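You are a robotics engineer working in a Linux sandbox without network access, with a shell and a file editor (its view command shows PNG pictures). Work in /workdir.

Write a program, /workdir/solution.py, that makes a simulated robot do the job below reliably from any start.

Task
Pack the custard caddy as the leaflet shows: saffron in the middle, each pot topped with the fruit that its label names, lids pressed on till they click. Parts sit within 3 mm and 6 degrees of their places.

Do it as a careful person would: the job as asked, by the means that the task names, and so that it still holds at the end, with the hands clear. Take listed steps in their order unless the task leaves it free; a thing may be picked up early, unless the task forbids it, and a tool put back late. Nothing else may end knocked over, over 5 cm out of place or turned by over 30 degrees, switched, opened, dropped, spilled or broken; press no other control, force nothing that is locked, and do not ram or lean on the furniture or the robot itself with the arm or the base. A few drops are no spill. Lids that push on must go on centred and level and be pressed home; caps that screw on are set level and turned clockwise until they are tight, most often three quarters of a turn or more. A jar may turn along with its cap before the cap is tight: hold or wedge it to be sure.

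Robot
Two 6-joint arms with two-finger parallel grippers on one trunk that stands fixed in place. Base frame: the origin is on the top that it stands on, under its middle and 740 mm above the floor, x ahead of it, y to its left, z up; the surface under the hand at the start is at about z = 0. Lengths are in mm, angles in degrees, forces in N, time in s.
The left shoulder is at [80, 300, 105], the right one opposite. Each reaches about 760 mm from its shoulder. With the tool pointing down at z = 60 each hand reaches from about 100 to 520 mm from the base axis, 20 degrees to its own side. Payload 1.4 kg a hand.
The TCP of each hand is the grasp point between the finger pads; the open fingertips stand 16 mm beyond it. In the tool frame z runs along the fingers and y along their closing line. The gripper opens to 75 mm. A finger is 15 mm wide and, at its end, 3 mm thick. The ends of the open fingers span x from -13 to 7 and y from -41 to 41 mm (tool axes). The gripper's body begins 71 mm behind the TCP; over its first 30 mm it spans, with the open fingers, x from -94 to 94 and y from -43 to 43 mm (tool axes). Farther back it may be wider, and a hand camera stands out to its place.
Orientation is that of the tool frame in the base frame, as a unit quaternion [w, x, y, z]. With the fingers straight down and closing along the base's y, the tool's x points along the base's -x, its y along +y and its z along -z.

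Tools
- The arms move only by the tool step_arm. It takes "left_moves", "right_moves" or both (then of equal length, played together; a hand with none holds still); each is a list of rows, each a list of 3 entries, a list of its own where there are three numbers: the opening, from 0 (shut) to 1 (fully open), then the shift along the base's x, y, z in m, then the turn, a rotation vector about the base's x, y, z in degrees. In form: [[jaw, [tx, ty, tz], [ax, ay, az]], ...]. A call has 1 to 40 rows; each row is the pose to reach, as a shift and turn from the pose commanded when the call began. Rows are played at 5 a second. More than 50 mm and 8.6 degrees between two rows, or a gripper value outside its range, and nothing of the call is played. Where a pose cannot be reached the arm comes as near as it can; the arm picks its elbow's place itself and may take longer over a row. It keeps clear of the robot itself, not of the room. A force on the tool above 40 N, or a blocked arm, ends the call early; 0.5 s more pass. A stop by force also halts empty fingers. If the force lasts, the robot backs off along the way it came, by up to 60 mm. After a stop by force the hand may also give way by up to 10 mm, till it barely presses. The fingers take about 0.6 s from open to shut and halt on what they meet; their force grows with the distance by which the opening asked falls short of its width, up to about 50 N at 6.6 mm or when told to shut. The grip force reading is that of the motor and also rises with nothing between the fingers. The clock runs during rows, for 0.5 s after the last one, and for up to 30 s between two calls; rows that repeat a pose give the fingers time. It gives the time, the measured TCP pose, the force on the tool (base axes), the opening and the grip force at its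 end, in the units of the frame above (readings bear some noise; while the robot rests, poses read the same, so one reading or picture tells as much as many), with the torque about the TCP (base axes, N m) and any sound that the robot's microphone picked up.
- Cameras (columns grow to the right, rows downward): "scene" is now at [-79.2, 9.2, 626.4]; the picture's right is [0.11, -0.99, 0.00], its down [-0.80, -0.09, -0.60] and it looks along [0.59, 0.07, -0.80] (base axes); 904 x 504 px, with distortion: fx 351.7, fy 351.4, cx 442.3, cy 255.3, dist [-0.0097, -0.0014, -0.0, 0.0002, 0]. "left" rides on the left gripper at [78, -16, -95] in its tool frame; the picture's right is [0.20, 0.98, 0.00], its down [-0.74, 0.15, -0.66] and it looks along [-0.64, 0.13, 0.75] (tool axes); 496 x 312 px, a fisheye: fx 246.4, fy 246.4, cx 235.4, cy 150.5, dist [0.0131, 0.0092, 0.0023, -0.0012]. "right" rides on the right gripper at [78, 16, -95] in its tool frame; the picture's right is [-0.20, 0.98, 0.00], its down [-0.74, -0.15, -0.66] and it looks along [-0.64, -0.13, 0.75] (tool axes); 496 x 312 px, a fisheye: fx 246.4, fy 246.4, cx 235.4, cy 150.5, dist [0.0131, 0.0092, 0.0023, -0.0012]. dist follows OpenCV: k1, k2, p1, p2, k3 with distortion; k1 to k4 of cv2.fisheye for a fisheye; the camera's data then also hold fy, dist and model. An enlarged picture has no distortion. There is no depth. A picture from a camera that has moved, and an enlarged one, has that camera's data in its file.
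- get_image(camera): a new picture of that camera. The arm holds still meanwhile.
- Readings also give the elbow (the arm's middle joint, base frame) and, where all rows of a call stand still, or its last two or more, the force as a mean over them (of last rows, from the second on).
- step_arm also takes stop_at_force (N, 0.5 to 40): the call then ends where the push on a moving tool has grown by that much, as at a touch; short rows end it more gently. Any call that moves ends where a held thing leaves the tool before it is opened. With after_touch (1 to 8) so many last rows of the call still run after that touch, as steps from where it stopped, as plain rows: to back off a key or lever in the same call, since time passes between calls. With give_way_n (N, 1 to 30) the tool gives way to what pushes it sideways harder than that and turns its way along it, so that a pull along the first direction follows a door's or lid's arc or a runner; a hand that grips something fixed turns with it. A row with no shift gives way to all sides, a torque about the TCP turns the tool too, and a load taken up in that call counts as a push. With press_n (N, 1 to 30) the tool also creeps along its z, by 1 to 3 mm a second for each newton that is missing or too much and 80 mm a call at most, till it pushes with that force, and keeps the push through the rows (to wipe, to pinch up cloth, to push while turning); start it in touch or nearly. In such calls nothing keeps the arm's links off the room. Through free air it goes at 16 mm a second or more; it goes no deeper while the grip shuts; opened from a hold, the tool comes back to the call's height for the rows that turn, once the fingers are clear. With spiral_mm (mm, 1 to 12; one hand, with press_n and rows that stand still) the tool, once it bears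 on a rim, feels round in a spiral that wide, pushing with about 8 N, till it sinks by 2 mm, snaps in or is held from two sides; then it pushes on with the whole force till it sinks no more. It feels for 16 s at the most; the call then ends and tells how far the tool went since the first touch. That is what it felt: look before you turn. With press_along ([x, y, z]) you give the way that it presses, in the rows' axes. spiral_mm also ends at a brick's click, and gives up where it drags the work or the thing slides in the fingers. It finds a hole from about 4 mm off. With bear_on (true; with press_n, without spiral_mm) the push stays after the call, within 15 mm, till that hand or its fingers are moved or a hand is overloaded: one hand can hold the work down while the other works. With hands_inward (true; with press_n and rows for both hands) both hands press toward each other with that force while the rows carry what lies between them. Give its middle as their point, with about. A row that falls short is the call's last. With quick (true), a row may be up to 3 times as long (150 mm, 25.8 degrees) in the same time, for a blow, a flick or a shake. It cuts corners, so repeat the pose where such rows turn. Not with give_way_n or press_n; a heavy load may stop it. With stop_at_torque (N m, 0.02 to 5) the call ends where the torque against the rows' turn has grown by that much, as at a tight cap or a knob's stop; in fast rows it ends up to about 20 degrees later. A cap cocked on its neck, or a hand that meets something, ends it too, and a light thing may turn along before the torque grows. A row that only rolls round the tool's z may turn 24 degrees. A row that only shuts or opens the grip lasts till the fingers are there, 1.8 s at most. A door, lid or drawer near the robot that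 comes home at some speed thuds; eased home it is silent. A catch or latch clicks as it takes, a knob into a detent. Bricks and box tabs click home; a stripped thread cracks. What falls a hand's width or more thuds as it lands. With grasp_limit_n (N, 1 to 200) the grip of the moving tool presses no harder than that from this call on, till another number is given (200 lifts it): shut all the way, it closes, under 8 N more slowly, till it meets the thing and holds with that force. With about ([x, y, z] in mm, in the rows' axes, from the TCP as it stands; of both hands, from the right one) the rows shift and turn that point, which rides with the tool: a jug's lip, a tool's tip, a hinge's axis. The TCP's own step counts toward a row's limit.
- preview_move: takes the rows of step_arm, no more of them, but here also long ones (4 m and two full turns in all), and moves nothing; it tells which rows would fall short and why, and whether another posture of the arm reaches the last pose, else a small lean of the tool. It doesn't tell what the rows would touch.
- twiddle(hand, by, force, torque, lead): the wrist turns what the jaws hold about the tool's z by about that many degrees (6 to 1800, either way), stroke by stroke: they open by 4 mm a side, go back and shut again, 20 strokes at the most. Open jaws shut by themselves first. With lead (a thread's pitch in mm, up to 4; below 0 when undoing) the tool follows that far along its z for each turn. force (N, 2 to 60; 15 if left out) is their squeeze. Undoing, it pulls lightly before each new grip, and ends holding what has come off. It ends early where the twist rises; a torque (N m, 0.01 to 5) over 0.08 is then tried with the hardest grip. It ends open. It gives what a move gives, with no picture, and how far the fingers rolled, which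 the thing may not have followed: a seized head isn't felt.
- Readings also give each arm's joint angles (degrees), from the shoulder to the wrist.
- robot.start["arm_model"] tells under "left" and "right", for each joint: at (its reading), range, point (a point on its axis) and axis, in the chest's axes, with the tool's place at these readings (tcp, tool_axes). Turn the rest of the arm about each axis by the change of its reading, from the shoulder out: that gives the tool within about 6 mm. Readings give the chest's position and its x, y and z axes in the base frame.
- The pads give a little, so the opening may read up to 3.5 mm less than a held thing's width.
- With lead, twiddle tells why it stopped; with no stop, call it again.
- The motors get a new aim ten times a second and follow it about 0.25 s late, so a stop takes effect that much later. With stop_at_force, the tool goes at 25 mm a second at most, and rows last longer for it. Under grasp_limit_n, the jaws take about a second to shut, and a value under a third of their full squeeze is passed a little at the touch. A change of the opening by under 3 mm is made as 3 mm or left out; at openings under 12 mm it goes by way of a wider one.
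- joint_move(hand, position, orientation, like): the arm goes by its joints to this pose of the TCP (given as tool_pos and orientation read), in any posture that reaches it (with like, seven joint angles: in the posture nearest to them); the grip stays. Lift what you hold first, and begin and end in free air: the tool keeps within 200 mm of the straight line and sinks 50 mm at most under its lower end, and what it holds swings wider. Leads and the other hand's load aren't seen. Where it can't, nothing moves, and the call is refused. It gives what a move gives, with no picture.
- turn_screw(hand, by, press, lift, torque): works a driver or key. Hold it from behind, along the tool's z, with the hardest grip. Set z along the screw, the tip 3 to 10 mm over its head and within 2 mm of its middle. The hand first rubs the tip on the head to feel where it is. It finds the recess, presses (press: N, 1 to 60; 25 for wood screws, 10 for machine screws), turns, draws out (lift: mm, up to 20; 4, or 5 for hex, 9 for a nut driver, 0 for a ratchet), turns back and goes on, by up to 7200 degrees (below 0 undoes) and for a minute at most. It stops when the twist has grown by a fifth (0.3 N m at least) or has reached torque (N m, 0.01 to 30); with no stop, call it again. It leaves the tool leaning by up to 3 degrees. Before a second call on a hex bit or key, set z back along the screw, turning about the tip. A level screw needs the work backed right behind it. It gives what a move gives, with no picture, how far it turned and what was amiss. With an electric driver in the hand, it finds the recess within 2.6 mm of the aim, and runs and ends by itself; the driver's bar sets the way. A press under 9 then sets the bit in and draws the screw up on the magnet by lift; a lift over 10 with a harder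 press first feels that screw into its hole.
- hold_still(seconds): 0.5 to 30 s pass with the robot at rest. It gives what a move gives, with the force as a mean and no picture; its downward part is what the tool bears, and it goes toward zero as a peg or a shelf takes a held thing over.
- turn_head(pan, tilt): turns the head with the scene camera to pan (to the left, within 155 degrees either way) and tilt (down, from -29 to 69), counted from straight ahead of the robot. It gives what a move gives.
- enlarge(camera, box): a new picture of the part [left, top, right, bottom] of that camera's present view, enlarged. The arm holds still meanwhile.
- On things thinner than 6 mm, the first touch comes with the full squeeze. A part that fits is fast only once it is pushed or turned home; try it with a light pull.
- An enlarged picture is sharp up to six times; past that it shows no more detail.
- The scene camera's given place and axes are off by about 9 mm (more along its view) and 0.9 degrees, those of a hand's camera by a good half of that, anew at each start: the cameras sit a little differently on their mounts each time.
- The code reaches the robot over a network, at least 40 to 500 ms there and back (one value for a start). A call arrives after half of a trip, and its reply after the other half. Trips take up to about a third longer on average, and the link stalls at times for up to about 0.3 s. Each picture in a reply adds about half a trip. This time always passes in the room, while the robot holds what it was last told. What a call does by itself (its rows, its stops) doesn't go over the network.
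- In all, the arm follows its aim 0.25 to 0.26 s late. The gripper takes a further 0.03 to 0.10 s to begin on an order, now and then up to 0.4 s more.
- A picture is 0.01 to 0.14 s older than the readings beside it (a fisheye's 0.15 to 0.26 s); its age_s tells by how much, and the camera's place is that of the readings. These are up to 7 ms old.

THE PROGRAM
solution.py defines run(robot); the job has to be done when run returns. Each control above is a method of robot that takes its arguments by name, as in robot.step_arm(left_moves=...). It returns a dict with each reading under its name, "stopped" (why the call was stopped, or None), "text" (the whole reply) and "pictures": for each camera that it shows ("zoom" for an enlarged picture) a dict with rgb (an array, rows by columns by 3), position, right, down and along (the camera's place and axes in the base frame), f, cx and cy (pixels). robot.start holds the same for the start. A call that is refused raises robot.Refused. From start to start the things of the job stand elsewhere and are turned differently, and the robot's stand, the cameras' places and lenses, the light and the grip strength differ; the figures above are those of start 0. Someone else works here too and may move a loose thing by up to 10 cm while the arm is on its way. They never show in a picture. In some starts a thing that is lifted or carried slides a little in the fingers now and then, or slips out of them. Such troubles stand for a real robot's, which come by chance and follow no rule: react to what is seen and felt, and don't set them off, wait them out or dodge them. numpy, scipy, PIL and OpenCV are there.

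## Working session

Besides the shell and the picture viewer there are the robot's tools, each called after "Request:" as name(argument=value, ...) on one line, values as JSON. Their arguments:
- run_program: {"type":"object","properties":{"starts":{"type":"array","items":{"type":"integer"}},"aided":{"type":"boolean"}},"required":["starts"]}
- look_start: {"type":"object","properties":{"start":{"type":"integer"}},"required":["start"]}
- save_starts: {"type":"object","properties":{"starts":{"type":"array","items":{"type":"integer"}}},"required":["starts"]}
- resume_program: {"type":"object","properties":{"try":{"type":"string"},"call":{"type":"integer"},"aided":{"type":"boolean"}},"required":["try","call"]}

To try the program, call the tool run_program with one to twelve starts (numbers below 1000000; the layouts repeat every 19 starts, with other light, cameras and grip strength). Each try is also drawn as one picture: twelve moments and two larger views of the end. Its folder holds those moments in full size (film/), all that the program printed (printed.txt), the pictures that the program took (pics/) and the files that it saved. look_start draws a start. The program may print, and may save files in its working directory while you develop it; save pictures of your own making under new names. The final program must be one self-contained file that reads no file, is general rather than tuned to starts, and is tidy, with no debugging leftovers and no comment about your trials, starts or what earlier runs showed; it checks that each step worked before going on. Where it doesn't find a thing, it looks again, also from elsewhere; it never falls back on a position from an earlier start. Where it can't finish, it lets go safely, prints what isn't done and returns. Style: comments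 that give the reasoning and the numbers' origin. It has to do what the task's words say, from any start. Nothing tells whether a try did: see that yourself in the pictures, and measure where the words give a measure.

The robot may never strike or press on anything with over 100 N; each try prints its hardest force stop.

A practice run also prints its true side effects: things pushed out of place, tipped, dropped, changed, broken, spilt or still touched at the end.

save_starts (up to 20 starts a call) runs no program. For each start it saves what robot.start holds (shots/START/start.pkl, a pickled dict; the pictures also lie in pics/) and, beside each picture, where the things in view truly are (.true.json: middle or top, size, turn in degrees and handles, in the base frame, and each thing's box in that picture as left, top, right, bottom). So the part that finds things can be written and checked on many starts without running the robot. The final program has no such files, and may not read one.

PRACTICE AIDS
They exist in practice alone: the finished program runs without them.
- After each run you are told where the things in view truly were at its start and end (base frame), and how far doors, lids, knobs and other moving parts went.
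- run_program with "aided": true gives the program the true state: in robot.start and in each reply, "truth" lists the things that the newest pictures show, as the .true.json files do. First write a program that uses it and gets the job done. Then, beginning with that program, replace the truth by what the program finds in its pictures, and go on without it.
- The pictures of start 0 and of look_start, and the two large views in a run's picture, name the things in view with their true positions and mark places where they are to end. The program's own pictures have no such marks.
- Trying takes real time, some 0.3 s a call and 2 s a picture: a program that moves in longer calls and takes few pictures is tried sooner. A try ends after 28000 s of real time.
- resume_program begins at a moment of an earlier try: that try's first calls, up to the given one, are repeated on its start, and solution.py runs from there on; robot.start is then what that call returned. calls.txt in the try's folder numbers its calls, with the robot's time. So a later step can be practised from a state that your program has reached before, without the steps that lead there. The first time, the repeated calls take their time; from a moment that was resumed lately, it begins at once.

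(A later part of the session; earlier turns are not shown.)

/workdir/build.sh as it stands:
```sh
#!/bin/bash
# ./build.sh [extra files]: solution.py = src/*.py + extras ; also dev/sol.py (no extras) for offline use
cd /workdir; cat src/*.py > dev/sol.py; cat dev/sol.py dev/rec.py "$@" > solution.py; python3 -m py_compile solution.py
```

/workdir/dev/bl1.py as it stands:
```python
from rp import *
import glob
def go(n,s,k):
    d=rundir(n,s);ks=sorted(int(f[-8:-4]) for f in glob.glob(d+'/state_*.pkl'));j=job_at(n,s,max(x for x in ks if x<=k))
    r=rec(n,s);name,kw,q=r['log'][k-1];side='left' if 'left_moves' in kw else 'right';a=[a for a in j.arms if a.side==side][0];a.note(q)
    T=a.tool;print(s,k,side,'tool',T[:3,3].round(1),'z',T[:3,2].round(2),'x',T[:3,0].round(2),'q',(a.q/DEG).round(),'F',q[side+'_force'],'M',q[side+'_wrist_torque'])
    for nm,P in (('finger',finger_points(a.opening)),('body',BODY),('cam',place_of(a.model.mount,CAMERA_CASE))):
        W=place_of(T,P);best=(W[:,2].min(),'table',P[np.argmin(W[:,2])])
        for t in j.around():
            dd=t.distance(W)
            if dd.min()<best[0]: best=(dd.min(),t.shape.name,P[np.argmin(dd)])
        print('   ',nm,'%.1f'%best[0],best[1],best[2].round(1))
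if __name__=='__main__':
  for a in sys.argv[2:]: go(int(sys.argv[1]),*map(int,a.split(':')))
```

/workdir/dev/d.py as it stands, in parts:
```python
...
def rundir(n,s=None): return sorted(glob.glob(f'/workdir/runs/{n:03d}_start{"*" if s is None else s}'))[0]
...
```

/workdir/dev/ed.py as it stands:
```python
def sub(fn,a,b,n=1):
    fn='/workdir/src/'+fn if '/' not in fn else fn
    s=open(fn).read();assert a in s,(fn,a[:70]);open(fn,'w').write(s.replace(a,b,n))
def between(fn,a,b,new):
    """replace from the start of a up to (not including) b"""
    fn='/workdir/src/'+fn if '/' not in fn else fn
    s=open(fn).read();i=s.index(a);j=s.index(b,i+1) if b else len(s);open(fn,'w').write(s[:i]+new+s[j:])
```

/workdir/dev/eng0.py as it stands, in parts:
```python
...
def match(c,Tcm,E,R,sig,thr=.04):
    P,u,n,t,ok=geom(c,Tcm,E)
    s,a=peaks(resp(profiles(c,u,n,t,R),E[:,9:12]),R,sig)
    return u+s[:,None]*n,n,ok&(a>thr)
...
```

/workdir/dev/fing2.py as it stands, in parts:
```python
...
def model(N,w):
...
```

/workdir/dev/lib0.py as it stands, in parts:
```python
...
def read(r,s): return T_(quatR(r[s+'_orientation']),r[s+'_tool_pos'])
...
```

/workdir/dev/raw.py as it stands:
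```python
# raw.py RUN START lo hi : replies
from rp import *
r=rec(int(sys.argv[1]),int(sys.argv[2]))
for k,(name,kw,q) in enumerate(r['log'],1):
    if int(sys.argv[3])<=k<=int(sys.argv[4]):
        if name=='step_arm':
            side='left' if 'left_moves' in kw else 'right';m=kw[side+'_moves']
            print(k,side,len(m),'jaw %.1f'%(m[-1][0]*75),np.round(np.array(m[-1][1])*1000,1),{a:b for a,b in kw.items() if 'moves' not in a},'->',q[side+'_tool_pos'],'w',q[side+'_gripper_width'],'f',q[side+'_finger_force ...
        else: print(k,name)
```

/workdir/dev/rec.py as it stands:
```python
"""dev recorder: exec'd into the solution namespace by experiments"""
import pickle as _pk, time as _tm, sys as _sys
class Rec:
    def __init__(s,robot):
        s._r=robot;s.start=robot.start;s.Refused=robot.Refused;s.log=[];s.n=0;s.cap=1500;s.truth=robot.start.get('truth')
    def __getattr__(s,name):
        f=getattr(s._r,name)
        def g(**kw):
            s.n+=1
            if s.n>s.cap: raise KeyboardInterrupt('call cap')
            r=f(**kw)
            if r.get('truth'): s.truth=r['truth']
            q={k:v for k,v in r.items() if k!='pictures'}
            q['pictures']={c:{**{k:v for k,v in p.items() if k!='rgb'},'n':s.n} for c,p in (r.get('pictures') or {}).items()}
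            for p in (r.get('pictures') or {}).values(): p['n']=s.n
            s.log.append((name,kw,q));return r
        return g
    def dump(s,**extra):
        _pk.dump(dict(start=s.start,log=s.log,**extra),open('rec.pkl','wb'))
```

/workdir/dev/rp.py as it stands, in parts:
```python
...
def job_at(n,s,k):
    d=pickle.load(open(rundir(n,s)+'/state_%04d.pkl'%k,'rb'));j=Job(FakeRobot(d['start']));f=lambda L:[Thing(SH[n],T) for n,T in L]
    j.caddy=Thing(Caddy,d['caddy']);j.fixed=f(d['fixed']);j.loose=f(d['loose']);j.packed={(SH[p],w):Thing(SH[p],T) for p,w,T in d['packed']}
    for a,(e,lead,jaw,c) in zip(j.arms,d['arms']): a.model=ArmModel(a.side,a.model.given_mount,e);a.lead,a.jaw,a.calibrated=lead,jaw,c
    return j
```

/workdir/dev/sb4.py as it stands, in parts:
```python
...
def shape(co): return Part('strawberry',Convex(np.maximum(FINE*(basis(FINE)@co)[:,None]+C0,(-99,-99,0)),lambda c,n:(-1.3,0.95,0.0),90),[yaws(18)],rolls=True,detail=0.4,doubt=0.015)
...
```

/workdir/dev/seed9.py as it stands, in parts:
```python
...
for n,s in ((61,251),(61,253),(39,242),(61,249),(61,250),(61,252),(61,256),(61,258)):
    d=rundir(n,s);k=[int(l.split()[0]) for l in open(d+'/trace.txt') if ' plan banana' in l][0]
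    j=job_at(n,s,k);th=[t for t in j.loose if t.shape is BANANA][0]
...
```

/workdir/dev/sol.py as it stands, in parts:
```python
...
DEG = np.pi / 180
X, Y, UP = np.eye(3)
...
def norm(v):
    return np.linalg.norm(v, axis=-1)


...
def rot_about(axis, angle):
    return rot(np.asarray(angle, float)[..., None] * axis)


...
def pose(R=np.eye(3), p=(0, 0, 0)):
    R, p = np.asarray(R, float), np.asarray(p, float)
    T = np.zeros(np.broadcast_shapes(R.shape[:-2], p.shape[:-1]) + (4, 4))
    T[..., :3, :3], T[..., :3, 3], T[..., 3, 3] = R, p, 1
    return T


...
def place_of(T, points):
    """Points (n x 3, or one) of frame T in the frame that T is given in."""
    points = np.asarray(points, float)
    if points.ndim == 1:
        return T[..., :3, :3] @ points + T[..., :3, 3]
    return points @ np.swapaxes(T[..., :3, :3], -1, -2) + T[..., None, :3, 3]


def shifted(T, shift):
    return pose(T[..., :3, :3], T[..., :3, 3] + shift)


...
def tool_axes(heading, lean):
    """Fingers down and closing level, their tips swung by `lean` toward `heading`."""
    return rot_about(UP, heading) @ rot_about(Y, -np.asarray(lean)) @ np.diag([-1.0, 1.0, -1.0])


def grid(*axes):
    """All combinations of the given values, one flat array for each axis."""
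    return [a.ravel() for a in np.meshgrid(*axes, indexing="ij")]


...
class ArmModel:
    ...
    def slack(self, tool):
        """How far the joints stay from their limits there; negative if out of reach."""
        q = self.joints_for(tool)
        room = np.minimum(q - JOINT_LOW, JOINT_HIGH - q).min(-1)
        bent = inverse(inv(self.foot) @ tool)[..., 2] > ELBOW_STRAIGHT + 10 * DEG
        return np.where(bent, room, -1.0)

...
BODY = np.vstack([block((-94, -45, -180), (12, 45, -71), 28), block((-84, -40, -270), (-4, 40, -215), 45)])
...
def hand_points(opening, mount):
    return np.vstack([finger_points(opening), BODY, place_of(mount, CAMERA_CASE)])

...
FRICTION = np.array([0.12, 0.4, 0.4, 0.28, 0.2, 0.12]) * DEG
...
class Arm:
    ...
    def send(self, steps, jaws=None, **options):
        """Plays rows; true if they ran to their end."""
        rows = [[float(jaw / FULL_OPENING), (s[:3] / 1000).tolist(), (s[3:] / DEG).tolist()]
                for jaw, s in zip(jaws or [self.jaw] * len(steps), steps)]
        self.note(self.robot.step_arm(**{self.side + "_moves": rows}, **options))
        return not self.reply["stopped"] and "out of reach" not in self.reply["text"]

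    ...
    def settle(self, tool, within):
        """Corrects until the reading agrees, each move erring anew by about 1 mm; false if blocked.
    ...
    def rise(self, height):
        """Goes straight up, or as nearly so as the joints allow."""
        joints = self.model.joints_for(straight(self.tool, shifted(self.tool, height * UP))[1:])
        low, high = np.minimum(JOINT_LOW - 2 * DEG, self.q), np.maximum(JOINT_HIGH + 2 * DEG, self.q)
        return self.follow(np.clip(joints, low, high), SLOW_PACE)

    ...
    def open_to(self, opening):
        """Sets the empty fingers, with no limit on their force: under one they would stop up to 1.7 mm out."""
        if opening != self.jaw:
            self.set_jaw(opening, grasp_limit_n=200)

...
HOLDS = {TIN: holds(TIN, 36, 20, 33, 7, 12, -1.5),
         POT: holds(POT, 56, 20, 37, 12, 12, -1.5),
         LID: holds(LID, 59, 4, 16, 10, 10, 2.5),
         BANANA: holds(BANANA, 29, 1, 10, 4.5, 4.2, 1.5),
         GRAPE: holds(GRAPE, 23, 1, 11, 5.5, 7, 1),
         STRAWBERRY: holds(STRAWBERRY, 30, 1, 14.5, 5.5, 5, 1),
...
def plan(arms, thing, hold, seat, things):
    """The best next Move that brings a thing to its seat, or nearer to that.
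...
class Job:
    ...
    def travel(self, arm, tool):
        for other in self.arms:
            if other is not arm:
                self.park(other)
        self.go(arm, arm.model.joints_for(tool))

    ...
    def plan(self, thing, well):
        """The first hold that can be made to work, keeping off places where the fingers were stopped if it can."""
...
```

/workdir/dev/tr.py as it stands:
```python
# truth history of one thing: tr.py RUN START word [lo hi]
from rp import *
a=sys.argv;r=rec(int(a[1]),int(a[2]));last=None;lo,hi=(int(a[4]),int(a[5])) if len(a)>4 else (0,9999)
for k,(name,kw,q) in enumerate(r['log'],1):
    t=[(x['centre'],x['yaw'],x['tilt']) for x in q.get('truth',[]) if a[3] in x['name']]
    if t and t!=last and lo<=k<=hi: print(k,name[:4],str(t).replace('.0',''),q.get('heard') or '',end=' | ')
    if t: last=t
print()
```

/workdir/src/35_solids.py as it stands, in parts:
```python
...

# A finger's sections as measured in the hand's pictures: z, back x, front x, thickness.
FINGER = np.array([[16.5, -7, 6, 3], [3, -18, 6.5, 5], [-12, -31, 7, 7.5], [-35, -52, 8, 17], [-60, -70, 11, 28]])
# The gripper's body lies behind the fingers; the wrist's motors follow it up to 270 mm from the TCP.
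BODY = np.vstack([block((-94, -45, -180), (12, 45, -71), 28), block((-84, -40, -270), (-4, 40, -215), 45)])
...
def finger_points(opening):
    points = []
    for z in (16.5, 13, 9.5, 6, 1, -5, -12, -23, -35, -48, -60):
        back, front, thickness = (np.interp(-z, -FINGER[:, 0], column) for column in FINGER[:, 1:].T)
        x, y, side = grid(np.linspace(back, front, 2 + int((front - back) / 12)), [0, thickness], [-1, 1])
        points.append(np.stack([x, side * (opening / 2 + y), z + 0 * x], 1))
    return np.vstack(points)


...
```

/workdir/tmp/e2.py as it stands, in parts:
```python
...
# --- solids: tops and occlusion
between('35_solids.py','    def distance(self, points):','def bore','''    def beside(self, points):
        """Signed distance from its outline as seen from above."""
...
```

```bash
cd /workdir && ls runs/062_start264/state_* | tail -3 && cat > tmp/res.py <<'EOF'

_RESUME=('/workdir/runs/062_start264/state_0568.pkl',568)
def _experiment(job):
    arm=job.arms[0]
    def touch(h,l,roll,w,p=(318,245)):
        arm.open_to(w)
        T=pose(tool_axes(h*DEG,l*DEG)@rot_about(X,roll*DEG),(*p,0))
        low=place_of(T,hand_points(w,arm.model.mount))[:,2].min();T=shifted(T,(10-low)*UP)
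        if arm.model.slack(np.array([T,shifted(T,30*UP)])).min()<-4*DEG: print(h,l,roll,w,'out of reach');return
        job.travel(arm,shifted(T,30*UP));arm.settle(shifted(T,26*UP),1.5)
        f0=np.array(arm.reply['left_force']);m0=np.array(arm.reply['left_wrist_torque']);start=arm.tool;aim=0
        for k in range(16):
            arm.send(np.array([[0,0,-3,0,0,0]]*3,float));F=np.array(arm.reply['left_force'])-f0
            if F[2]>7: break
        now=arm.tool;low=place_of(now,hand_points(w,arm.model.mount))[:,2].min()
        print('h',h,'lean',l,'roll',roll,'w',w,'tcp above board %.1f'%(now[2,3]-10),'model room %.1f'%(low-10),'down in tool',(-now[2,:3]).round(2).tolist(),'F',F.round(1),'M',(np.array(arm.reply['left_wrist_torque'])-m0).round(2).tolist())
        arm.send(np.array([[0,0,5,0,0,0],[0,0,10,0,0,0],[0,0,10,0,0,0]],float));arm.lead=0*FRICTION;arm.rise(25)
    try:
        for a in [(90,0,0,48),(90,-30,0,48),(90,-37.5,0,48),(90,-45,0,48),(90,-52.5,0,48),(90,-60,0,48),(90,-45,0,0),(90,-45,0,75),(90,-52.5,0,0),(90,-52.5,0,75),
                  (-90,37.5,0,48),(-90,52.5,0,48),(-90,62,0,48),(0,0,-35,30),(0,0,-50,30),(0,0,-50,75),(45,-35,-25,30)]:
            touch(*a)
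    except Trouble as t: print('TROUBLE',t)
EOF
./build.sh dev/trace.py tmp/res.py
```

```text
runs/062_start264/state_0535.pkl
runs/062_start264/state_0568.pkl
runs/062_start264/state_0604.pkl
```

Request:
resume_program(try="062_start264", call=568)

```text
start 264: the program ran to its end; ended at 1234 s after 210 calls; force stops 0; side effects: none; picture: runs/063_start264/film.png
truly, at the start (base frame, mm): custard caddy middle [317.0, 0.0, 15.0], turned -90.0 degrees; saffron tin middle [214.0, 129.0, 25.0], turned 175.0 degrees; custard pot middle [483.0, 284.0, 27.0], turned -61.0 degrees; custard pot middle [268.0, 271.0, 37.0], turned 90.0 degrees; custard pot middle [355.0, 416.0, 34.0], turned 64.0 degrees; custard pot middle [361.0, 320.0, 37.0], turned 13.0 degrees; ripe strawberry middle [164.0, -107.0, 14.0], turned 43.0 degrees; seedless grape middle [221.0, -129.0, 11.0], turned -79.0 degrees; apple piece middle [171.0, -162.0, 11.0], turned 165.0 degrees; banana slice middle [265.0, 400.0, 18.0], turned -91.0 degrees; dome lid middle [268.0, -271.0, 32.0], turned 90.0 degrees; dome lid middle [285.0, -399.0, 32.0], turned -61.0 degrees; dome lid middle [368.0, -271.0, 32.0], turned 90.0 degrees; dome lid middle [371.0, -160.0, 32.0], turned -90.0 degrees; pot board middle [318.0, 275.0, 5.0], turned -90.0 degrees; lid board middle [318.0, -275.0, 5.0], turned -90.0 degrees
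truly, at the end (base frame, mm): custard caddy middle [317.0, 0.0, 15.0], turned -90.0 degrees; saffron tin middle [320.0, -1.0, 31.0], turned -120.0 degrees; custard pot middle [369.0, 50.0, 38.0], turned -152.0 degrees; custard pot middle [269.0, -50.0, 38.0], turned -180.0 degrees; custard pot middle [269.0, 51.0, 38.0], turned -65.0 degrees; custard pot middle [369.0, -51.0, 38.0], turned -52.0 degrees; ripe strawberry middle [270.0, 50.0, 69.0], turned -94.0 degrees; seedless grape middle [270.0, -49.0, 66.0], turned -114.0 degrees; apple piece middle [369.0, 50.0, 66.0], turned -90.0 degrees; banana slice middle [371.0, -50.0, 63.0], turned 36.0 degrees; dome lid middle [268.0, -271.0, 32.0], turned 90.0 degrees; dome lid middle [285.0, -399.0, 32.0], turned -61.0 degrees; dome lid middle [270.0, 51.0, 80.0], turned 105.0 degrees; dome lid middle [369.0, 50.0, 79.0], turned -11.0 degrees; lemon wedge middle [319.0, 187.0, 20.0], turned 175.0 degrees; pot board middle [318.0, 281.0, 5.0], turned -89.0 degrees
h 90 lean 0 roll 0 w 48 tcp above board 16.5 model room -0.2 down in tool [-0.0, -0.01, 1.0] F [0.  0.  7.5] M [0.1, -0.15, 0.05]
h 90 lean -30 roll 0 w 48 tcp above board 17.3 model room -0.6 down in tool [-0.53, 0.01, 0.85] F [-1.8  3.7  7.5] M [0.07, 0.13, -0.04]
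h 90 lean -37.5 roll 0 w 48 tcp above board 17.3 model room -0.1 down in tool [-0.62, -0.0, 0.79] F [-2.1  0.5  7.7] M [0.81, -0.28, 0.28]
h 90 lean -45 roll 0 w 48 tcp above board 30.7 model room 13.9 down in tool [-0.71, -0.01, 0.71] F [-2.6  2.1  7.6] M [0.9, -0.25, 0.26]
h 90 lean -52.5 roll 0 w 48 tcp above board 43.5 model room 11.7 down in tool [-0.79, 0.01, 0.61] F [0.2 0.8 7.1] M [0.83, 0.19, -0.16]
h 90 lean -60 roll 0 w 48 tcp above board 56.9 model room 9.0 down in tool [-0.87, 0.0, 0.49] F [-3.2 -0.2  7.5] M [0.89, -0.2, 0.22]
h 90 lean -45 roll 0 w 0 tcp above board 30.2 model room 13.6 down in tool [-0.71, 0.01, 0.71] F [-0.1 -0.2  7.3] M [0.73, 0.02, 0.04]
h 90 lean -45 roll 0 w 75 tcp above board 30.6 model room 13.8 down in tool [-0.71, 0.0, 0.71] F [-0.1 -0.8  9.2] M [1.01, 0.03, -0.07]
h 90 lean -52.5 roll 0 w 0 tcp above board 44.0 model room 11.7 down in tool [-0.8, 0.0, 0.6] F [-1.6 -0.7  8. ] M [1.12, 0.0, 0.05]
h 90 lean -52.5 roll 0 w 75 tcp above board 43.3 model room 11.5 down in tool [-0.79, 0.0, 0.61] F [-0.6  2.1  8.8] M [1.02, 0.0, -0.03]
h -90 lean 37.5 roll 0 w 48 tcp above board 16.9 model room 0.1 down in tool [0.61, 0.0, 0.79] F [-2.5  1.7  7.7] M [0.12, -0.14, 0.06]
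h -90 lean 52.5 roll 0 w 48 tcp above board 15.9 model room -6.5 down in tool [0.79, -0.0, 0.61] F [-1.7  1.4  7.6] M [1.05, 0.06, 0.06]
-90 62 0 48 out of reach
h 0 lean 0 roll -35 w 30 tcp above board 23.5 model room -0.4 down in tool [0.0, -0.58, 0.81] F [ 1.  -1.5  7.2] M [-0.13, 0.03, 0.08]
h 0 lean 0 roll -50 w 30 tcp above board 23.7 model room -0.6 down in tool [-0.0, -0.79, 0.62] F [ 0.7 -0.7  7.5] M [-0.06, -0.07, 0.06]
0 0 -50 75 out of reach
45 -35 -25 30 out of reach
calls 778 real 110 cpu 1
```

```bash
cd /workdir && python - <<'EOF'
s=open('tmp/res.py').read()
i=s.index('        for a in [');j=s.index('            touch(*a)')
s=s[:i]+"        for a in [(90,-48,-12,0),(90,-48,12,0),(90,-48,-25,0),(90,-48,25,0),(90,-48,-38,0),(90,-48,38,0),(90,-48,-25,75),(90,-48,25,75),(90,-30,-45,0),(90,-30,45,0),(0,0,-60,0),(0,0,60,0),(0,20,-60,0),(0,20,60,0),(-90,45,-25,0),(-90,45,25,0),(-90,52,-25,0),(-90,52,25,0)]:\n"+s[j:]
open('tmp/res.py','w').write(s)
EOF
./build.sh dev/trace.py tmp/res.py
```

```text
(no output)
```

Request:
resume_program(try="062_start264", call=568)

```text
start 264: the program ran to its end; ended at 1128 s after 125 calls; force stops 0; side effects: fc lid3 is still touched; picture: runs/064_start264/film.png
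truly, at the start (base frame, mm): custard caddy middle [317.0, 0.0, 15.0], turned -90.0 degrees; saffron tin middle [214.0, 129.0, 25.0], turned 175.0 degrees; custard pot middle [483.0, 284.0, 27.0], turned -61.0 degrees; custard pot middle [268.0, 271.0, 37.0], turned 90.0 degrees; custard pot middle [355.0, 416.0, 34.0], turned 64.0 degrees; custard pot middle [361.0, 320.0, 37.0], turned 13.0 degrees; ripe strawberry middle [164.0, -107.0, 14.0], turned 43.0 degrees; seedless grape middle [221.0, -129.0, 11.0], turned -79.0 degrees; apple piece middle [171.0, -162.0, 11.0], turned 165.0 degrees; banana slice middle [265.0, 400.0, 18.0], turned -91.0 degrees; dome lid middle [268.0, -271.0, 32.0], turned 90.0 degrees; dome lid middle [285.0, -399.0, 32.0], turned -61.0 degrees; dome lid middle [368.0, -271.0, 32.0], turned 90.0 degrees; dome lid middle [371.0, -160.0, 32.0], turned -90.0 degrees; pot board middle [318.0, 275.0, 5.0], turned -90.0 degrees; lid board middle [318.0, -275.0, 5.0], turned -90.0 degrees
truly, at the end (base frame, mm): custard caddy middle [317.0, 0.0, 15.0], turned -90.0 degrees; saffron tin middle [320.0, -1.0, 31.0], turned -120.0 degrees; custard pot middle [369.0, 51.0, 39.0], turned -150.0 degrees; custard pot middle [269.0, -50.0, 38.0], turned -180.0 degrees; custard pot middle [269.0, 50.0, 38.0], turned -65.0 degrees; custard pot middle [369.0, -51.0, 38.0], turned -52.0 degrees; ripe strawberry middle [270.0, 50.0, 69.0], turned -94.0 degrees; seedless grape middle [270.0, -49.0, 66.0], turned -114.0 degrees; apple piece middle [369.0, 53.0, 67.0], turned -89.0 degrees; banana slice middle [371.0, -50.0, 63.0], turned 36.0 degrees; dome lid middle [268.0, -271.0, 32.0], turned 90.0 degrees; dome lid middle [285.0, -399.0,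 32.0], turned -61.0 degrees; dome lid middle [270.0, 51.0, 80.0], turned 105.0 degrees; dome lid middle [369.0, 53.0, 80.0], turned -11.0 degrees; lemon wedge middle [329.0, 191.0, 20.0], turned 175.0 degrees; pot board middle [329.0, 283.0, 5.0], turned -90.0 degrees
h 90 lean -48 roll -12 w 0 tcp above board 39.3 model room 9.1 down in tool [-0.74, -0.15, 0.65] F [-2.4  1.4  8.3] M [0.86, -0.13, -0.04]
h 90 lean -48 roll 12 w 0 tcp above board 39.1 model room 9.5 down in tool [-0.75, 0.13, 0.65] F [-1.   1.6  7.1] M [0.86, 0.33, 0.02]
90 -48 -25 0 out of reach
h 90 lean -48 roll 25 w 0 tcp above board 45.6 model room 5.1 down in tool [-0.75, 0.28, 0.6] F [-2.3  2.9  9.1] M [1.02, 0.7, 0.19]
90 -48 -38 0 out of reach
h 90 lean -48 roll 38 w 0 tcp above board 52.3 model room 0.4 down in tool [-0.74, 0.42, 0.52] F [-3.2  0.4  7.9] M [0.78, 0.76, 0.24]
90 -48 -25 75 out of reach
h 90 lean -48 roll 25 w 75 tcp above board 55.2 model room 15.5 down in tool [-0.75, 0.28, 0.61] F [-2.3  1.5  9.3] M [0.8, 0.76, -0.01]
90 -30 -45 0 out of reach
h 90 lean -30 roll 45 w 0 tcp above board 33.6 model room -1.8 down in tool [-0.49, 0.66, 0.57] F [-1.9 -0.8  9.6] M [0.75, 0.76, 0.29]
0 0 -60 0 out of reach
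h 0 lean 0 roll 60 w 0 tcp above board 8.8 model room -1.6 down in tool [-0.02, 0.89, 0.46] F [-0.9  1.5  8.2] M [0.01, -0.06, -0.04]
h 0 lean 20 roll -60 w 0 tcp above board 20.5 model room 6.1 down in tool [0.53, -0.63, 0.56] F [-1.6  2.1  8.3] M [-0.65, 0.29, 0.23]
TROUBLE the left arm was stopped: something is in its way
calls 693 real 79 cpu 2
```

```bash
cd /workdir/dev && cat > pl9.py <<'EOF'
from rp import *
import glob,time,sol
old=sol.finger_points
F2=np.array([[16.5,-7,6,3],[3,-18,6.5,5],[-12,-31,7,7.5],[-35,-52,8,17],[-52,-66,10,23],[-53,-96,11,23],[-68,-96,11,28]])
def new(opening):
    points=[]
    for z in (16.5,13,9.5,6,1,-5,-12,-23,-35,-45,-53,-68):
        back,front,thickness=(np.interp(-z,-F2[:,0],c) for c in F2[:,1:].T)
        x,y,side=grid(np.linspace(back,front,2+int((front-back)/12)),[0,thickness],[-1,1])
        points.append(np.stack([x,side*(opening/2+y),z+0*x],1))
    return np.vstack(points)
print(len(old(3)),len(new(3)),len(BODY))
runs=[(61,s) for s in range(249,261)]+[(62,s) for s in (280,262,263,264,265)]+[(39,s) for s in (241,247)]
for n,s in runs[int(sys.argv[1])::2]:
    d=rundir(n,s)
    for l in open(d+'/trace.txt'):
        w=l.split()
        if len(w)>3 and w[1]=='plan' and w[3]!='aside':
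            k=int(w[0]);j=job_at(n,s,k);p=np.array([float(x) for x in l.split('at [')[1].strip(' ]\n').split()])
            th=min([t for t in j.loose if t.shape.name==w[2]],key=lambda t:norm(t.middle-p));c0=float(w[5])
            sol.finger_points=new;m=j.plan(th,w[3])
            if m.cost>c0+2: print(s,k,w[2],w[3],'%.1f -> %.1f'%(c0,m.cost),w[8:11],m.goal and m.goal.final,m.hold and HOLDS[th.shape].index(m.hold),flush=True)
EOF
(python pl9.py 0 > ../tmp/p0.txt 2>&1 &  python pl9.py 1 > ../tmp/p1.txt 2>&1; wait); cat ../tmp/p0.txt ../tmp/p1.txt
```

```text
212 260 124
251 219 banana banana 17.9 -> 28.9 ['(True,', 'True,', '0)'] False 0
251 266 banana banana 34.3 -> 36.9 ['(False,', 'True,', '0)'] False 0
263 402 banana banana 14.4 -> 28.8 ['(True,', 'True,', '0)'] False 0
263 499 banana banana 30.7 -> 34.2 ['(False,', 'True,', '3)'] False 0
265 460 banana banana 16.3 -> 30.4 ['(True,', 'True,', '0)'] False 0
265 503 banana banana 19.7 -> 30.7 ['(True,', 'True,', '4)'] False 0
212 260 124
260 58 tin middle 26.6 -> 31.4 ['(False,', 'True,', '0)'] False 0
260 100 tin middle 28.1 -> 30.2 ['(False,', 'True,', '0)'] False 0
262 293 banana banana 15.8 -> 30.4 ['(True,', 'True,', '0)'] False 0
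262 338 banana banana 21.5 -> 32.0 ['(True,', 'True,', '4)'] False 0
264 289 banana banana 15.6 -> 29.6 ['(True,', 'True,', '0)'] False 0
264 338 banana banana 18.4 -> 29.3 ['(True,', 'True,', '1)'] False 0
264 436 banana banana 24.1 -> 31.4 ['(True,', 'True,', '4)'] False 0
```

```bash
cd /workdir && for s in 270 272 291 265; do echo == $s; grep -n -B7 "TROUBLE" runs/062_start$s/trace.txt | cut -d: -f2- | sed 's/^[0-9]*-//' | cut -c1-170 | grep -v "banana\|seeds"; done
```

```text
== 270
385 inspect lid sc 0.58 sh 1.00 d [ 0.9 -2.2  0.3] [-0.3 -0.1  0. ] tilt 0
387 inspect lid sc 0.55 sh 1.00 d [-0.3  0.9  0.4] [-0.1  0.1 -0. ] tilt 0
391 inspect lid sc 0.52 sh 0.99 d [-0.7 -1.5 -0. ] [-0.1  0.1 -0. ] tilt 0
391 before grip [ 0.6  1.7 -0.8] [-0.  -0.1 -0.1] F [-0.4, 0.3, -1.4] w 74.6   
392 gripped w 57.8 f 5.4
394 in hand lid sc 0.37 sh 0.88 d [0.5 0.5 0.6] [0.1 0.  0. ] tilt 0 (0.37 0.37)
394 TROUBLE the lid doesn't sit in the fingers as it should
-
444 caddy caddy sc 0.67 sh 0.42 d [-0.3 -0.4 -0.3] [0.  0.1 0. ] tilt 0
445 above [ 0.2 -0.3  0. ] [ 0.1 -0.2  0.2] F [3.0, 2.2, 1.1] w 58.1   
446 down [-1.  -0.  -0.6] [ 0.1 -0.   0.3] F [1.4, 0.5, 3.4] w 58.1   
452 above [-0.4 -1.2  3.2] [ 0.   0.1 -0.2] F [0.3, 0.6, 2.1] w 0.0   
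456 pressed True 
457 plan lid strawberry cost 4.1 right final (True, True, 0) lean 8 at [ 409. -312.   31.]
460 inspect lid sc 0.05 sh 1.00 d [-0.8 -0.6 -0.1] [ 0.1  0.1 -0. ] tilt 0
460 TROUBLE the lid isn't where it was
-
512 caddy caddy sc 0.75 sh 0.37 d [ 0.1 -0.3 -0.5] [-0.1  0.  -0. ] tilt 0
513 placed lid sc 0.66 sh 1.00 d [-0.4 -0.   1.2] [-0.   0.1 -0. ] tilt 0 (0.66 0.66) TRUE tilt 0 z [58.0, 101.0] local [-49.5 -51.2  80. ] yaw -163 seen [-49.9 -50.5  78
517 above [0.7 0.2 2.5] [ 0.4 -0.4 -0.2] F [0.6, 0.9, 1.1] w 0.0   
522 pressed True 
523 plan lid grape cost 3.6 right final (True, True, 0) lean 8 at [ 364. -217.   31.]
526 inspect lid sc 0.68 sh 1.00 d [ 0.6 -1.5  0.2] [ 0.  -0.4 -0. ] tilt 0
528 inspect lid sc 0.64 sh 1.00 d [-0.8  0.5 -0.1] [0.  0.1 0. ] tilt 0
535 TROUBLE something is in the fingers' way at the lid
== 272
70 before grip [ 0.6  0.2 -1.9] [ 0.1 -0.2  0. ] F [-1.8, -0.3, -0.7] w 56.1   
71 gripped w 35.0 f 16.8
73 in hand tin sc 0.73 sh 0.71 d [1.1 0.3 0.7] [-0.2 -0.6  0. ] tilt 0 (0.73 0.73)
75 in hand tin sc 0.69 sh 0.69 d [0.7 0.9 0.6] [ 1.2 -0.4 -0. ] tilt 1 (0.69 0.69)
76 caddy caddy sc 0.87 sh 0.75 d [-0.8  0.7  0.1] [-0.1  0.1  0.1] tilt 0
78 in hand tin sc 0.73 sh 0.69 d [0.6 1.1 0.7] [ 1.5 -0.3 -0. ] tilt 0 (0.73 0.72)
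79 caddy caddy sc 0.87 sh 0.74 d [0.4 0.4 1. ] [ 0.1 -0.2 -0. ] tilt 0
88 TROUBLE the right arm was stopped: something is in its way
103 survey cad[389,82,14] pot[452,409,37] pot[426,551,27] pot[347,385,37] pot[320,551,27] gra[400,223,11] str[222,-101,15] ban[261,453,15] app[519,-222,17] tin[209,73,19]
109 pinpoint tin [209.  73.  19.] t1 -> t3 value 0.68 TRUE off [-3. -2.  1.] t0
109 plan tin middle cost 2.8 left final (True, True, 0) lean 8 at [207.  74.  21.]
112 inspect tin sc 0.50 sh 1.00 d [ 1.6 -0.2 -0.5] [-1.8 -0.8 -0. ] tilt 1
114 inspect tin sc 0.69 sh 1.00 d [-0.4  0.1  0.3] [-0.6 -0.5 -0. ] tilt 0
118 inspect tin sc 0.13 sh 1.00 d [1.4 2.4 3.7] [-0.1 -0.4 -0. ] tilt 1
119 inspect tin sc 0.15 sh 0.94 d [4.4 4.6 2.9] [-0.4  0.5  0. ] tilt 0
119 TROUBLE the tin isn't where it was
== 291
410 down [1.4 2.4 4.5] [ 0.5 -0.5  0.1] F [0.4, 1.7, 1.3] w 58.9   
412 in hand lid sc 0.71 sh 0.86 d [ 0.  -0.2 -0.2] [-2.6  1.8  0. ] tilt 2 (0.71 0.70)
413 caddy caddy sc 0.73 sh 0.16 d [-0.1 -0.2  0.3] [-0.1  0.1 -0. ] tilt 0
415 in hand lid sc 0.71 sh 0.86 d [ 0.  -0.2 -0.2] [-2.6  1.8  0. ] tilt 1 (0.71 0.71)
416 caddy caddy sc 0.61 sh 0.18 d [-0.  -0.1  1.1] [ 0.  -0.3 -0.1] tilt 0
417 above [0.4 0.8 0.3] [ 0.1 -0.3  0. ] F [4.7, 5.2, -0.4] w 58.9   
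418 down [3.1 1.7 4. ] [ 0.8 -0.5 -0.2] F [1.1, 1.9, 1.5] w 58.9   
419 TROUBLE the lid won't go in
== 265
59 caddy caddy sc 0.89 sh 0.93 d [ 0.1 -0.2 -0. ] [ 0.1  0.  -0.2] tilt 0
62 caddy caddy sc 0.80 sh 0.86 d [ 0.4 -0.6 -0.3] [-0.1  0.   0. ] tilt 0
62 calibrated right fingers 0.90 resid [0.8 0.2 0.4 0.8 0.3 0.2 0.1 0.5]
62 plan tin middle cost 2.4 left final (True, True, 0) lean 8 at [404. 241.  29.]
67 inspect tin sc 0.40 sh 1.00 d [-0.8  0.7 -0.2] [ 0.6 -0.  -0. ] tilt 1
69 inspect tin sc 0.06 sh 1.00 d [ 0.2 -2.7 -1.7] [ 0.1 -0.3 -0. ] tilt 1
70 inspect tin sc 0.07 sh 1.00 d [ 8.4 -6.9  0.7] [0.2 0.2 0. ] tilt 1
70 TROUBLE the tin isn't where it was
-
-
```

```bash
cd /workdir/dev && cat > _e.py <<'EOF'
from ed import *
between('35_solids.py',"# A finger's sections","# The gripper's body lies",'''# A finger's sections: z, back x, front x, thickness. They were measured in the hand's pictures, and
# the block at its root by touching down on a board with the hand leaning.
FINGER = np.array([[16.5, -7, 6, 3], [3, -18, 6.5, 5], [-12, -31, 7, 7.5], [-35, -52, 8, 17], [-52, -66, 10, 23],
                   [-53, -96, 11, 23], [-68, -96, 11, 28]])
''')
sub('35_solids.py',"-23, -35, -48, -60):","-23, -35, -45, -53, -68):")
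EOF
python _e.py; rm _e.py; cd ..; ./build.sh dev/trace.py; cd dev; python raw.py 62 272 79 90 | cut -c1-250; python raw.py 62 272 114 120 | cut -c1-250;python tr.py 62 272 tin 70 125;  python raw.py 62 270 528 536 | cut -c1-250; python tr.py 62 270 lid 520 545 | cut -c1-250; awk '$1>=385 && $1<=470' ../runs/062_start291/trace.txt | cut -c1-190
```

```text
79 enlarge
80 right 3 jaw 0.0 [-1.2 -1.5 -0.4] {} -> [360.8, 81.0, 67.4] w 35.0 f 16.9 F [1.4, 2.2, 0.0]  
81 right 3 jaw 0.0 [ 1.5 -0.4  7.7] {} -> [362.8, 80.6, 76.7] w 35.0 f 16.9 F [-2.2, -2.2, -2.1]  
82 right 3 jaw 0.0 [ -2.7   1.1 -10. ] {} -> [360.9, 81.7, 70.2] w 35.0 f 16.3 F [-1.5, -1.6, -0.9]  
83 right 3 jaw 0.0 [ 1.6 -0.8  5.3] {} -> [362.2, 82.1, 71.7] w 35.0 f 16.8 F [-1.3, -1.3, -1.0]  
84 right 3 jaw 0.0 [-1.1 -1.8  1.5] {} -> [360.1, 79.3, 71.4] w 35.0 f 16.6 F [1.9, 1.7, 0.4]  
85 right 3 jaw 0.0 [ 1.   2.3 -0.3] {} -> [361.8, 82.1, 77.3] w 35.0 f 16.2 F [1.5, 2.1, 0.2]  
86 right 3 jaw 0.0 [ 0.3 -0.8 -4.8] {} -> [361.6, 81.2, 71.3] w 35.0 f 17.0 F [-2.0, -1.3, -0.6]  
87 right 3 jaw 0.0 [ 0.3 -0.   1.9] {} -> [363.3, 81.6, 73.1] w 35.0 f 15.8 F [-6.4, -5.7, -2.0]  
88 right 3 jaw 0.0 [-1.5 -0.1 -6.8] {} -> [360.9, 82.3, 68.0] w 35.0 f 16.5 F [5.4, 6.8, 1.8]  
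89 right 14 jaw 0.0 [-2.3 -5.7 11.3] {} -> [358.0, 76.3, 76.5] w 35.0 f 16.6 F [-1.2, -0.5, -0.8]  
90 right 12 jaw 0.0 [-177.1   -8.7   -7.3] {} -> [182.9, 65.5, 67.2] w 35.0 f 16.9 F [-0.3, 1.3, 0.5]  
114 enlarge
115 left 7 jaw 56.0 [  1.   -0.8 -33.8] {} -> [184.5, 86.7, 61.4] w 56.1 f 0.1 F [-0.1, -0.3, 0.0]  
116 left 3 jaw 56.0 [1.4 1.4 2.4] {} -> [185.0, 88.6, 61.3] w 56.1 f 0.0 F [0.0, 0.3, -0.8]  
117 left 5 jaw 56.0 [  2.2  -0.1 -21.5] {} -> [188.9, 87.8, 41.4] w 56.1 f 0.1 F [-0.8, 0.7, 0.3]  
118 enlarge
119 enlarge
120 left 15 jaw 56.0 [ 2.4 -0.7 93.7] {} -> [190.6, 87.2, 131.2] w 56.1 f 0.1 F [0.3, -0.4, -0.8]  
71 step [([454, -61, 30], -4, 0)]  | 72 step [([456, -62, 70], -4, 0)]  | 74 step [([368, 84, 62], 26, 0)]  | 77 step [([369, 88, 51], 26, 1)]  | 78 enla [([368, 87, 51], 26, 1)]  | 80 step [([366, 85, 45], 26, 2)]  | 81 step [([367, 87, 54], 26, 1)]  | 82 step [([366, 86, 48], 26, 2)]  | 83 step [([367, 87, 49], 26, 1)]  | 84 step [([365, 85, 49], 26, 1)]  | 85 step [([367, 87, 55], 26, 1)]  | 86 step [([366, 87, 49], 26, 1)]  | 87 step [([367, 88, 51], 26, 1)]  | 88 step [([366, 87, 45], 26, 2)]  | 89 step [([362, 81, 54], 26, 6)]  | 90 step [([187, 73, 44], 56, 3)]  | 91 step [([185, 73, 20], 56, 2)]  | 92 step [([185, 74, 20], 56, 0)]  | 115 step [([151, 129, 20], 53, 0)]  | 
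528 enlarge
529 right 3 jaw 75.0 [-0.1  2.1 -5.4] {} -> [374.3, -218.0, 75.7] w 74.6 f 0.1 F [0.3, -1.0, 0.5]  
530 right 9 jaw 75.0 [  3.3   4.1 -42.4] {} -> [376.9, -212.7, 38.0] w 74.6 f 0.1 F [0.1, -1.5, 4.9]  
531 right 3 jaw 75.0 [ 0.7 -2.1 -4.5] {} -> [377.2, -212.9, 37.3] w 74.6 f 0.0 F [-2.9, -1.6, 5.6]  
532 right 3 jaw 75.0 [-0.1 -0.2 -3.8] {} -> [377.3, -212.3, 36.8] w 74.6 f 0.0 F [-2.2, -2.7, 6.1]  
533 right 3 jaw 75.0 [ 0.1 -1.6 -3.3] {} -> [377.2, -212.5, 36.4] w 74.6 f 0.0 F [-2.7, -1.6, 7.6]  
534 right 3 jaw 75.0 [-0.6  4.2  9.8] {} -> [377.2, -211.9, 36.9] w 74.6 f 0.1 F [0.1, -0.8, 3.1]  
535 right 4 jaw 62.0 [1.3 0.2 3.6] {'grasp_limit_n': 6} -> [375.3, -210.2, 36.1] w 63.4 f 0.4 F [-0.8, 0.6, 1.8]  
536 right 16 jaw 62.0 [ 0.3 -1.4 99. ] {} -> [377.3, -211.6, 128.5] w 63.0 f 0.1 F [0.3, -0.1, -0.7]  
520 step [([411, -109, 80], 134, 0), ([416, -10, 79], -105, 0), ([317, -4, 79], 103, 0), ([377, -216, 32], 169, 0)]  | 525 step [([411, -109, 80], 134, 0), ([416, -10, 79], -105, 0), ([317, -4, 79], 103, 0), ([377, -216, 32], 169, 0), ([373, -315, 5]
386 inspect lid sc 0.66 sh 1.00 d [-0.2 -1.9  0.2] [ 0.  -0.2 -0. ] tilt 11
389 inspect lid sc 0.65 sh 1.00 d [ 0.4 -0.4 -0.6] [ 0. -0. -0.] tilt 11
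389 before grip [-1.1 -0.4  1.3] [-0.3  0.2  0.1] F [0.3, 0.2, 1.3] w 75.1   
390 gripped w 57.8 f 5.0
392 in hand lid sc 0.79 sh 0.87 d [-0.1 -0.  -0. ] [-0.  0.  0.] tilt 11 (0.79 0.79)
395 in hand lid sc 0.72 sh 0.88 d [ 0.  -0.2 -0.3] [ 0.  -0.3  0. ] tilt 0 (0.72 0.72)
396 caddy caddy sc 0.69 sh 0.17 d [-2.2  1.4  0.6] [0.1 0.4 0.1] tilt 0
398 in hand lid sc 0.66 sh 0.87 d [-0.1 -0.2 -0.4] [-0.6  0.3  0. ] tilt 1 (0.66 0.66)
399 caddy caddy sc 0.64 sh 0.19 d [ 0.5 -0.3 -0. ] [ 0.2  0.  -0.1] tilt 0
401 above [ 0.7 -0.1  0.4] [ 0.1 -0.  -0. ] F [1.0, 0.1, 0.4] w 58.9   
402 down [-0.1 -0.5  3.2] [ 0.3 -0.2  0. ] F [1.2, 1.7, -0.2] w 58.9   
404 in hand lid sc 0.70 sh 0.88 d [-0.  -0.2 -0.4] [-0.5  0.2  0. ] tilt 1 (0.70 0.70)
405 caddy caddy sc 0.74 sh 0.18 d [ 1.2 -1.1  0.2] [-0.2  0.  -0.1] tilt 0
407 in hand lid sc 0.65 sh 0.88 d [-0.  -0.2 -0.4] [-0.6  0.2  0. ] tilt 1 (0.65 0.65)
408 caddy caddy sc 0.63 sh 0.19 d [-0.1  0.2 -0.5] [ 0.1 -0.1  0. ] tilt 0
409 above [ 0.7 -0.1  0.8] [-0.1  0.   0.1] F [0.4, -1.0, -0.2] w 58.9   
410 down [1.4 2.4 4.5] [ 0.5 -0.5  0.1] F [0.4, 1.7, 1.3] w 58.9   
412 in hand lid sc 0.71 sh 0.86 d [ 0.  -0.2 -0.2] [-2.6  1.8  0. ] tilt 2 (0.71 0.70)
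413 caddy caddy sc 0.73 sh 0.16 d [-0.1 -0.2  0.3] [-0.1  0.1 -0. ] tilt 0
415 in hand lid sc 0.71 sh 0.86 d [ 0.  -0.2 -0.2] [-2.6  1.8  0. ] tilt 1 (0.71 0.71)
416 caddy caddy sc 0.61 sh 0.18 d [-0.  -0.1  1.1] [ 0.  -0.3 -0.1] tilt 0
417 above [0.4 0.8 0.3] [ 0.1 -0.3  0. ] F [4.7, 5.2, -0.4] w 58.9   
418 down [3.1 1.7 4. ] [ 0.8 -0.5 -0.2] F [1.1, 1.9, 1.5] w 58.9   
419 TROUBLE the lid won't go in
434 survey cad[364,89,14] lem[366,286,20] lid[357,-358,21] lid[422,-166,31] lid[341,-210,31] lid[179,102,21]
440 pinpoint lid [179. 102.  21.] t1 -> t1 value 0.62 TRUE off [-2. -1. -2.] t0
442 caddy caddy sc 0.65 sh 0.45 d [-0.1 -1.7 -0. ] [-0.2 -0.2 -0.1] tilt 0
443 placed apple sc 0.88 sh 1.00 d [-0.2  1.3 -0. ] [0.1 1.7 1.1] tilt 2 (0.88 0.87) TRUE tilt 0 z [55.0, 77.0] local [-50.8  50.1  66. ] yaw 1 seen [-51.2  50.   65.9] yaw 1
445 caddy caddy sc 0.64 sh 0.53 d [-0.7 -0.   0.2] [ 0.1 -0.  -0.1] tilt 0
446 placed banana sc 0.61 sh 1.00 d [-1.5  0.7 -0. ] [-0.8 -0.2  0. ] tilt 1 (0.61 0.62) TRUE tilt 0 z [55.0, 71.0] local [49.6 48.6 63. ] yaw -29 seen [49.2 48.6 63.1] yaw 0
448 caddy caddy sc 0.73 sh 0.43 d [ 1.1  2.1 -0.3] [0.  0.1 0.3] tilt 0
449 placed strawberry sc 0.86 sh 1.00 d [-0.2 -0.3 -0. ] [0.  0.  1.7] tilt 0 (0.86 0.86) TRUE tilt 0 z [55.0, 84.0] local [-50.2 -49.5  69. ] yaw 2 seen [-49.6 -50.3  69.6] yaw 2
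451 caddy caddy sc 0.66 sh 0.46 d [-0.8 -2.4 -0.4] [-0.1  0.1 -0.3] tilt 0
452 placed grape sc 0.74 sh 1.00 d [ 0.  -0.1  0. ] [  0.    0.  -34.3] tilt 0 (0.74 0.70) TRUE tilt 0 z [55.0, 77.0] local [ 50.3 -50.   66. ] yaw -56 seen [ 50.2 -50.   65.9] yaw -34
454 caddy caddy sc 0.67 sh 0.45 d [0.7 2.3 0.4] [-0.  -0.1  0.2] tilt 0
455 placed tin sc 0.82 sh 0.80 d [-0.7  0.5 -0.7] [-0.3  0.2 -0. ] tilt 0 (0.82 0.82) TRUE tilt 0 z [11.0, 50.0] local [-0.8 -0.4 31. ] yaw 92 seen [-0.5 -0.6 29.7] yaw -0
455 plan lid apple cost 5.5 left final (True, True, 0) lean 15 at [177. 103.  20.]
458 inspect lid sc 0.63 sh 1.00 d [ 2.  -1.1  0.6] [ 1.3 -0.9  0.4] tilt 0
460 inspect lid sc 0.58 sh 1.00 d [ 0.1  0.7 -0.1] [-0.1 -0.1 -0. ] tilt 0
465 inspect lid sc 0.61 sh 0.98 d [-1.4  0.5 -1.3] [-0.1  0.  -0. ] tilt 0
465 before grip [ 1.3  0.2 -0.8] [0.2 0.  0.1] F [1.4, -1.7, 0.9] w 74.5   
466 gripped w 57.5 f 5.9
468 in hand lid sc 0.50 sh 0.85 d [0.5 0.2 0.7] [ 0.2 -0.   0. ] tilt 1 (0.50 0.50)
470 in hand lid sc 0.61 sh 0.84 d [ 0.5 -0.2  0.6] [ 0.1  0.1 -0. ] tilt 1 (0.61 0.61)
```

```bash
cd /workdir/dev && python bl1.py 62 270:533 && cat > st1.py <<'EOF'
import glob,re,collections,numpy as np,sys
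S=collections.defaultdict(list);D=collections.defaultdict(list);T=collections.Counter()
for n in map(int,sys.argv[1:]):
  for d in sorted(glob.glob('/workdir/runs/%03d_start*'%n)):
    part=None;mn={}
    for l in open(d+'/trace.txt'):
        w=l.split()
        if len(w)<3: continue
        if w[1]=='plan': part=w[2]
        m=re.match(r'\d+ (inspect|in hand|placed) (\w+) sc ([\d.]+)',l)
        if m and float(m[3])>0.25: S[m[1],m[2]].append((float(m[3]),d[-12:],w[0]))
        if w[1]=='down': D[part].append(float(l.split('[')[1].split(']')[0].split()[2]))
        if w[1]=='TROUBLE': T[' '.join(w[2:])]+=1
for k in sorted(S): a=sorted(S[k]);print(k,len(a),np.percentile([x[0] for x in a],[0,1,5,50]).round(2),[(x[1],x[2]) for x in a[:2]])
for k in D: print(k,len(D[k]),np.percentile(D[k],[0,5,50,90,95,99,100]).round(1))
for k,v in T.most_common(): print(v,k)
EOF
python st1.py 32 39 61 62
```

```text
270 533 right tool [ 362.6 -216.7   35.5] z [ 0.1   0.11 -0.99] x [-0.7  -0.7  -0.15] q [ 17.  15.  17.  49.   4. -30.] F [-2.7, -1.6, 7.6] M [0.87, -0.25, 0.17]
    finger 3.3 lid [-84.1  37.3 -53. ]
    body 22.6 lid [-94.  45. -71.]
    cam 91.3 lid [ 88.   19.5 -85.5]
('in hand', 'apple') 182 [0.73 0.75 0.81 0.92] [('032_start221', '269'), ('039_start247', '227')]
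('in hand', 'banana') 167 [0.49 0.53 0.61 0.78] [('039_start246', '774'), ('039_start246', '510')]
('in hand', 'grape') 147 [0.56 0.63 0.77 0.88] [('061_start249', '288'), ('039_start240', '331')]
('in hand', 'lid') 486 [0.37 0.45 0.52 0.67] [('062_start270', '394'), ('039_start241', '421')]
('in hand', 'pot') 529 [0.45 0.54 0.58 0.65] [('039_start242', '201'), ('061_start252', '180')]
('in hand', 'strawberry') 147 [0.62 0.65 0.72 0.81] [('032_start221', '340'), ('032_start221', '345')]
('in hand', 'tin') 138 [0.61 0.64 0.67 0.71] [('039_start243', '71'), ('039_start241', '90')]
('inspect', 'apple') 260 [0.45 0.48 0.56 0.86] [('032_start223', '189'), ('039_start241', '198')]
('inspect', 'banana') 314 [0.3  0.34 0.42 0.78] [('039_start245', '354'), ('039_start245', '355')]
('inspect', 'grape') 152 [0.49 0.65 0.69 0.89] [('039_start247', '349'), ('032_start215', '387')]
('inspect', 'lid') 484 [0.46 0.49 0.53 0.63] [('061_start253', '448'), ('061_start253', '453')]
('inspect', 'pot') 541 [0.44 0.5  0.55 0.62] [('061_start252', '176'), ('062_start263', '186')]
('inspect', 'strawberry') 162 [0.55 0.59 0.64 0.78] [('062_start265', '212'), ('062_start264', '242')]
('inspect', 'tin') 155 [0.39 0.41 0.42 0.68] [('061_start258', '63'), ('062_start265', '67')]
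('placed', 'apple') 134 [0.72 0.77 0.79 0.86] [('061_start255', '288'), ('039_start242', '275')]
('placed', 'banana') 93 [0.56 0.56 0.61 0.76] [('039_start245', '344'), ('062_start263', '543')]
('placed', 'grape') 130 [0.35 0.41 0.56 0.9 ] [('039_start248', '407'), ('039_start248', '503')]
('placed', 'lid') 145 [0.65 0.66 0.68 0.76] [('032_start220', '392'), ('062_start270', '513')]
('placed', 'pot') 191 [0.5  0.54 0.58 0.67] [('062_start263', '147'), ('039_start242', '214')]
('placed', 'strawberry') 134 [0.71 0.72 0.73 0.81] [('032_start221', '351'), ('032_start221', '328')]
('placed', 'tin') 59 [0.62 0.63 0.65 0.75] [('061_start253', '82'), ('062_start263', '88')]
tin 44 [0.9 1.2 2.2 2.9 3.1 3.4 3.7]
pot 176 [0.2 0.6 1.3 1.9 2.1 2.6 5.5]
apple 52 [-1.6 -1.4 -0.   1.1  1.2  1.4  1.5]
banana 47 [-1.8 -1.2 -0.2  0.7  1.1  1.7  1.9]
strawberry 53 [-1.9 -1.3 -0.2  0.7  0.8  1.   1.2]
grape 58 [-1.5 -1.2 -0.4  0.6  0.8  1.1  1.2]
lid 164 [-1.3 -1.  -0.2  1.6  2.2  4.2  4.5]
14 the banana can't be gripped
10 something is in the fingers' way at the banana
10 the banana isn't where it was
5 the tin isn't where it was
4 the caddy isn't where it was
4 the right arm was stopped: something is in its way
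3 the pot isn't where it was
3 the banana slipped out of the fingers
3 the lid isn't where it was
3 the banana can't be put there from this grip
2 the banana doesn't sit in the fingers as it should
2 the tin slipped in the fingers
1 the pot slipped out of the fingers
1 no banana is in sight
1 something is in the fingers' way at the apple
1 the fingers missed the apple
1 the left arm was stopped: something is in its way
1 the banana slipped in the fingers
1 the lid doesn't sit in the fingers as it should
1 something is in the fingers' way at the lid
1 the lid won't go in
```

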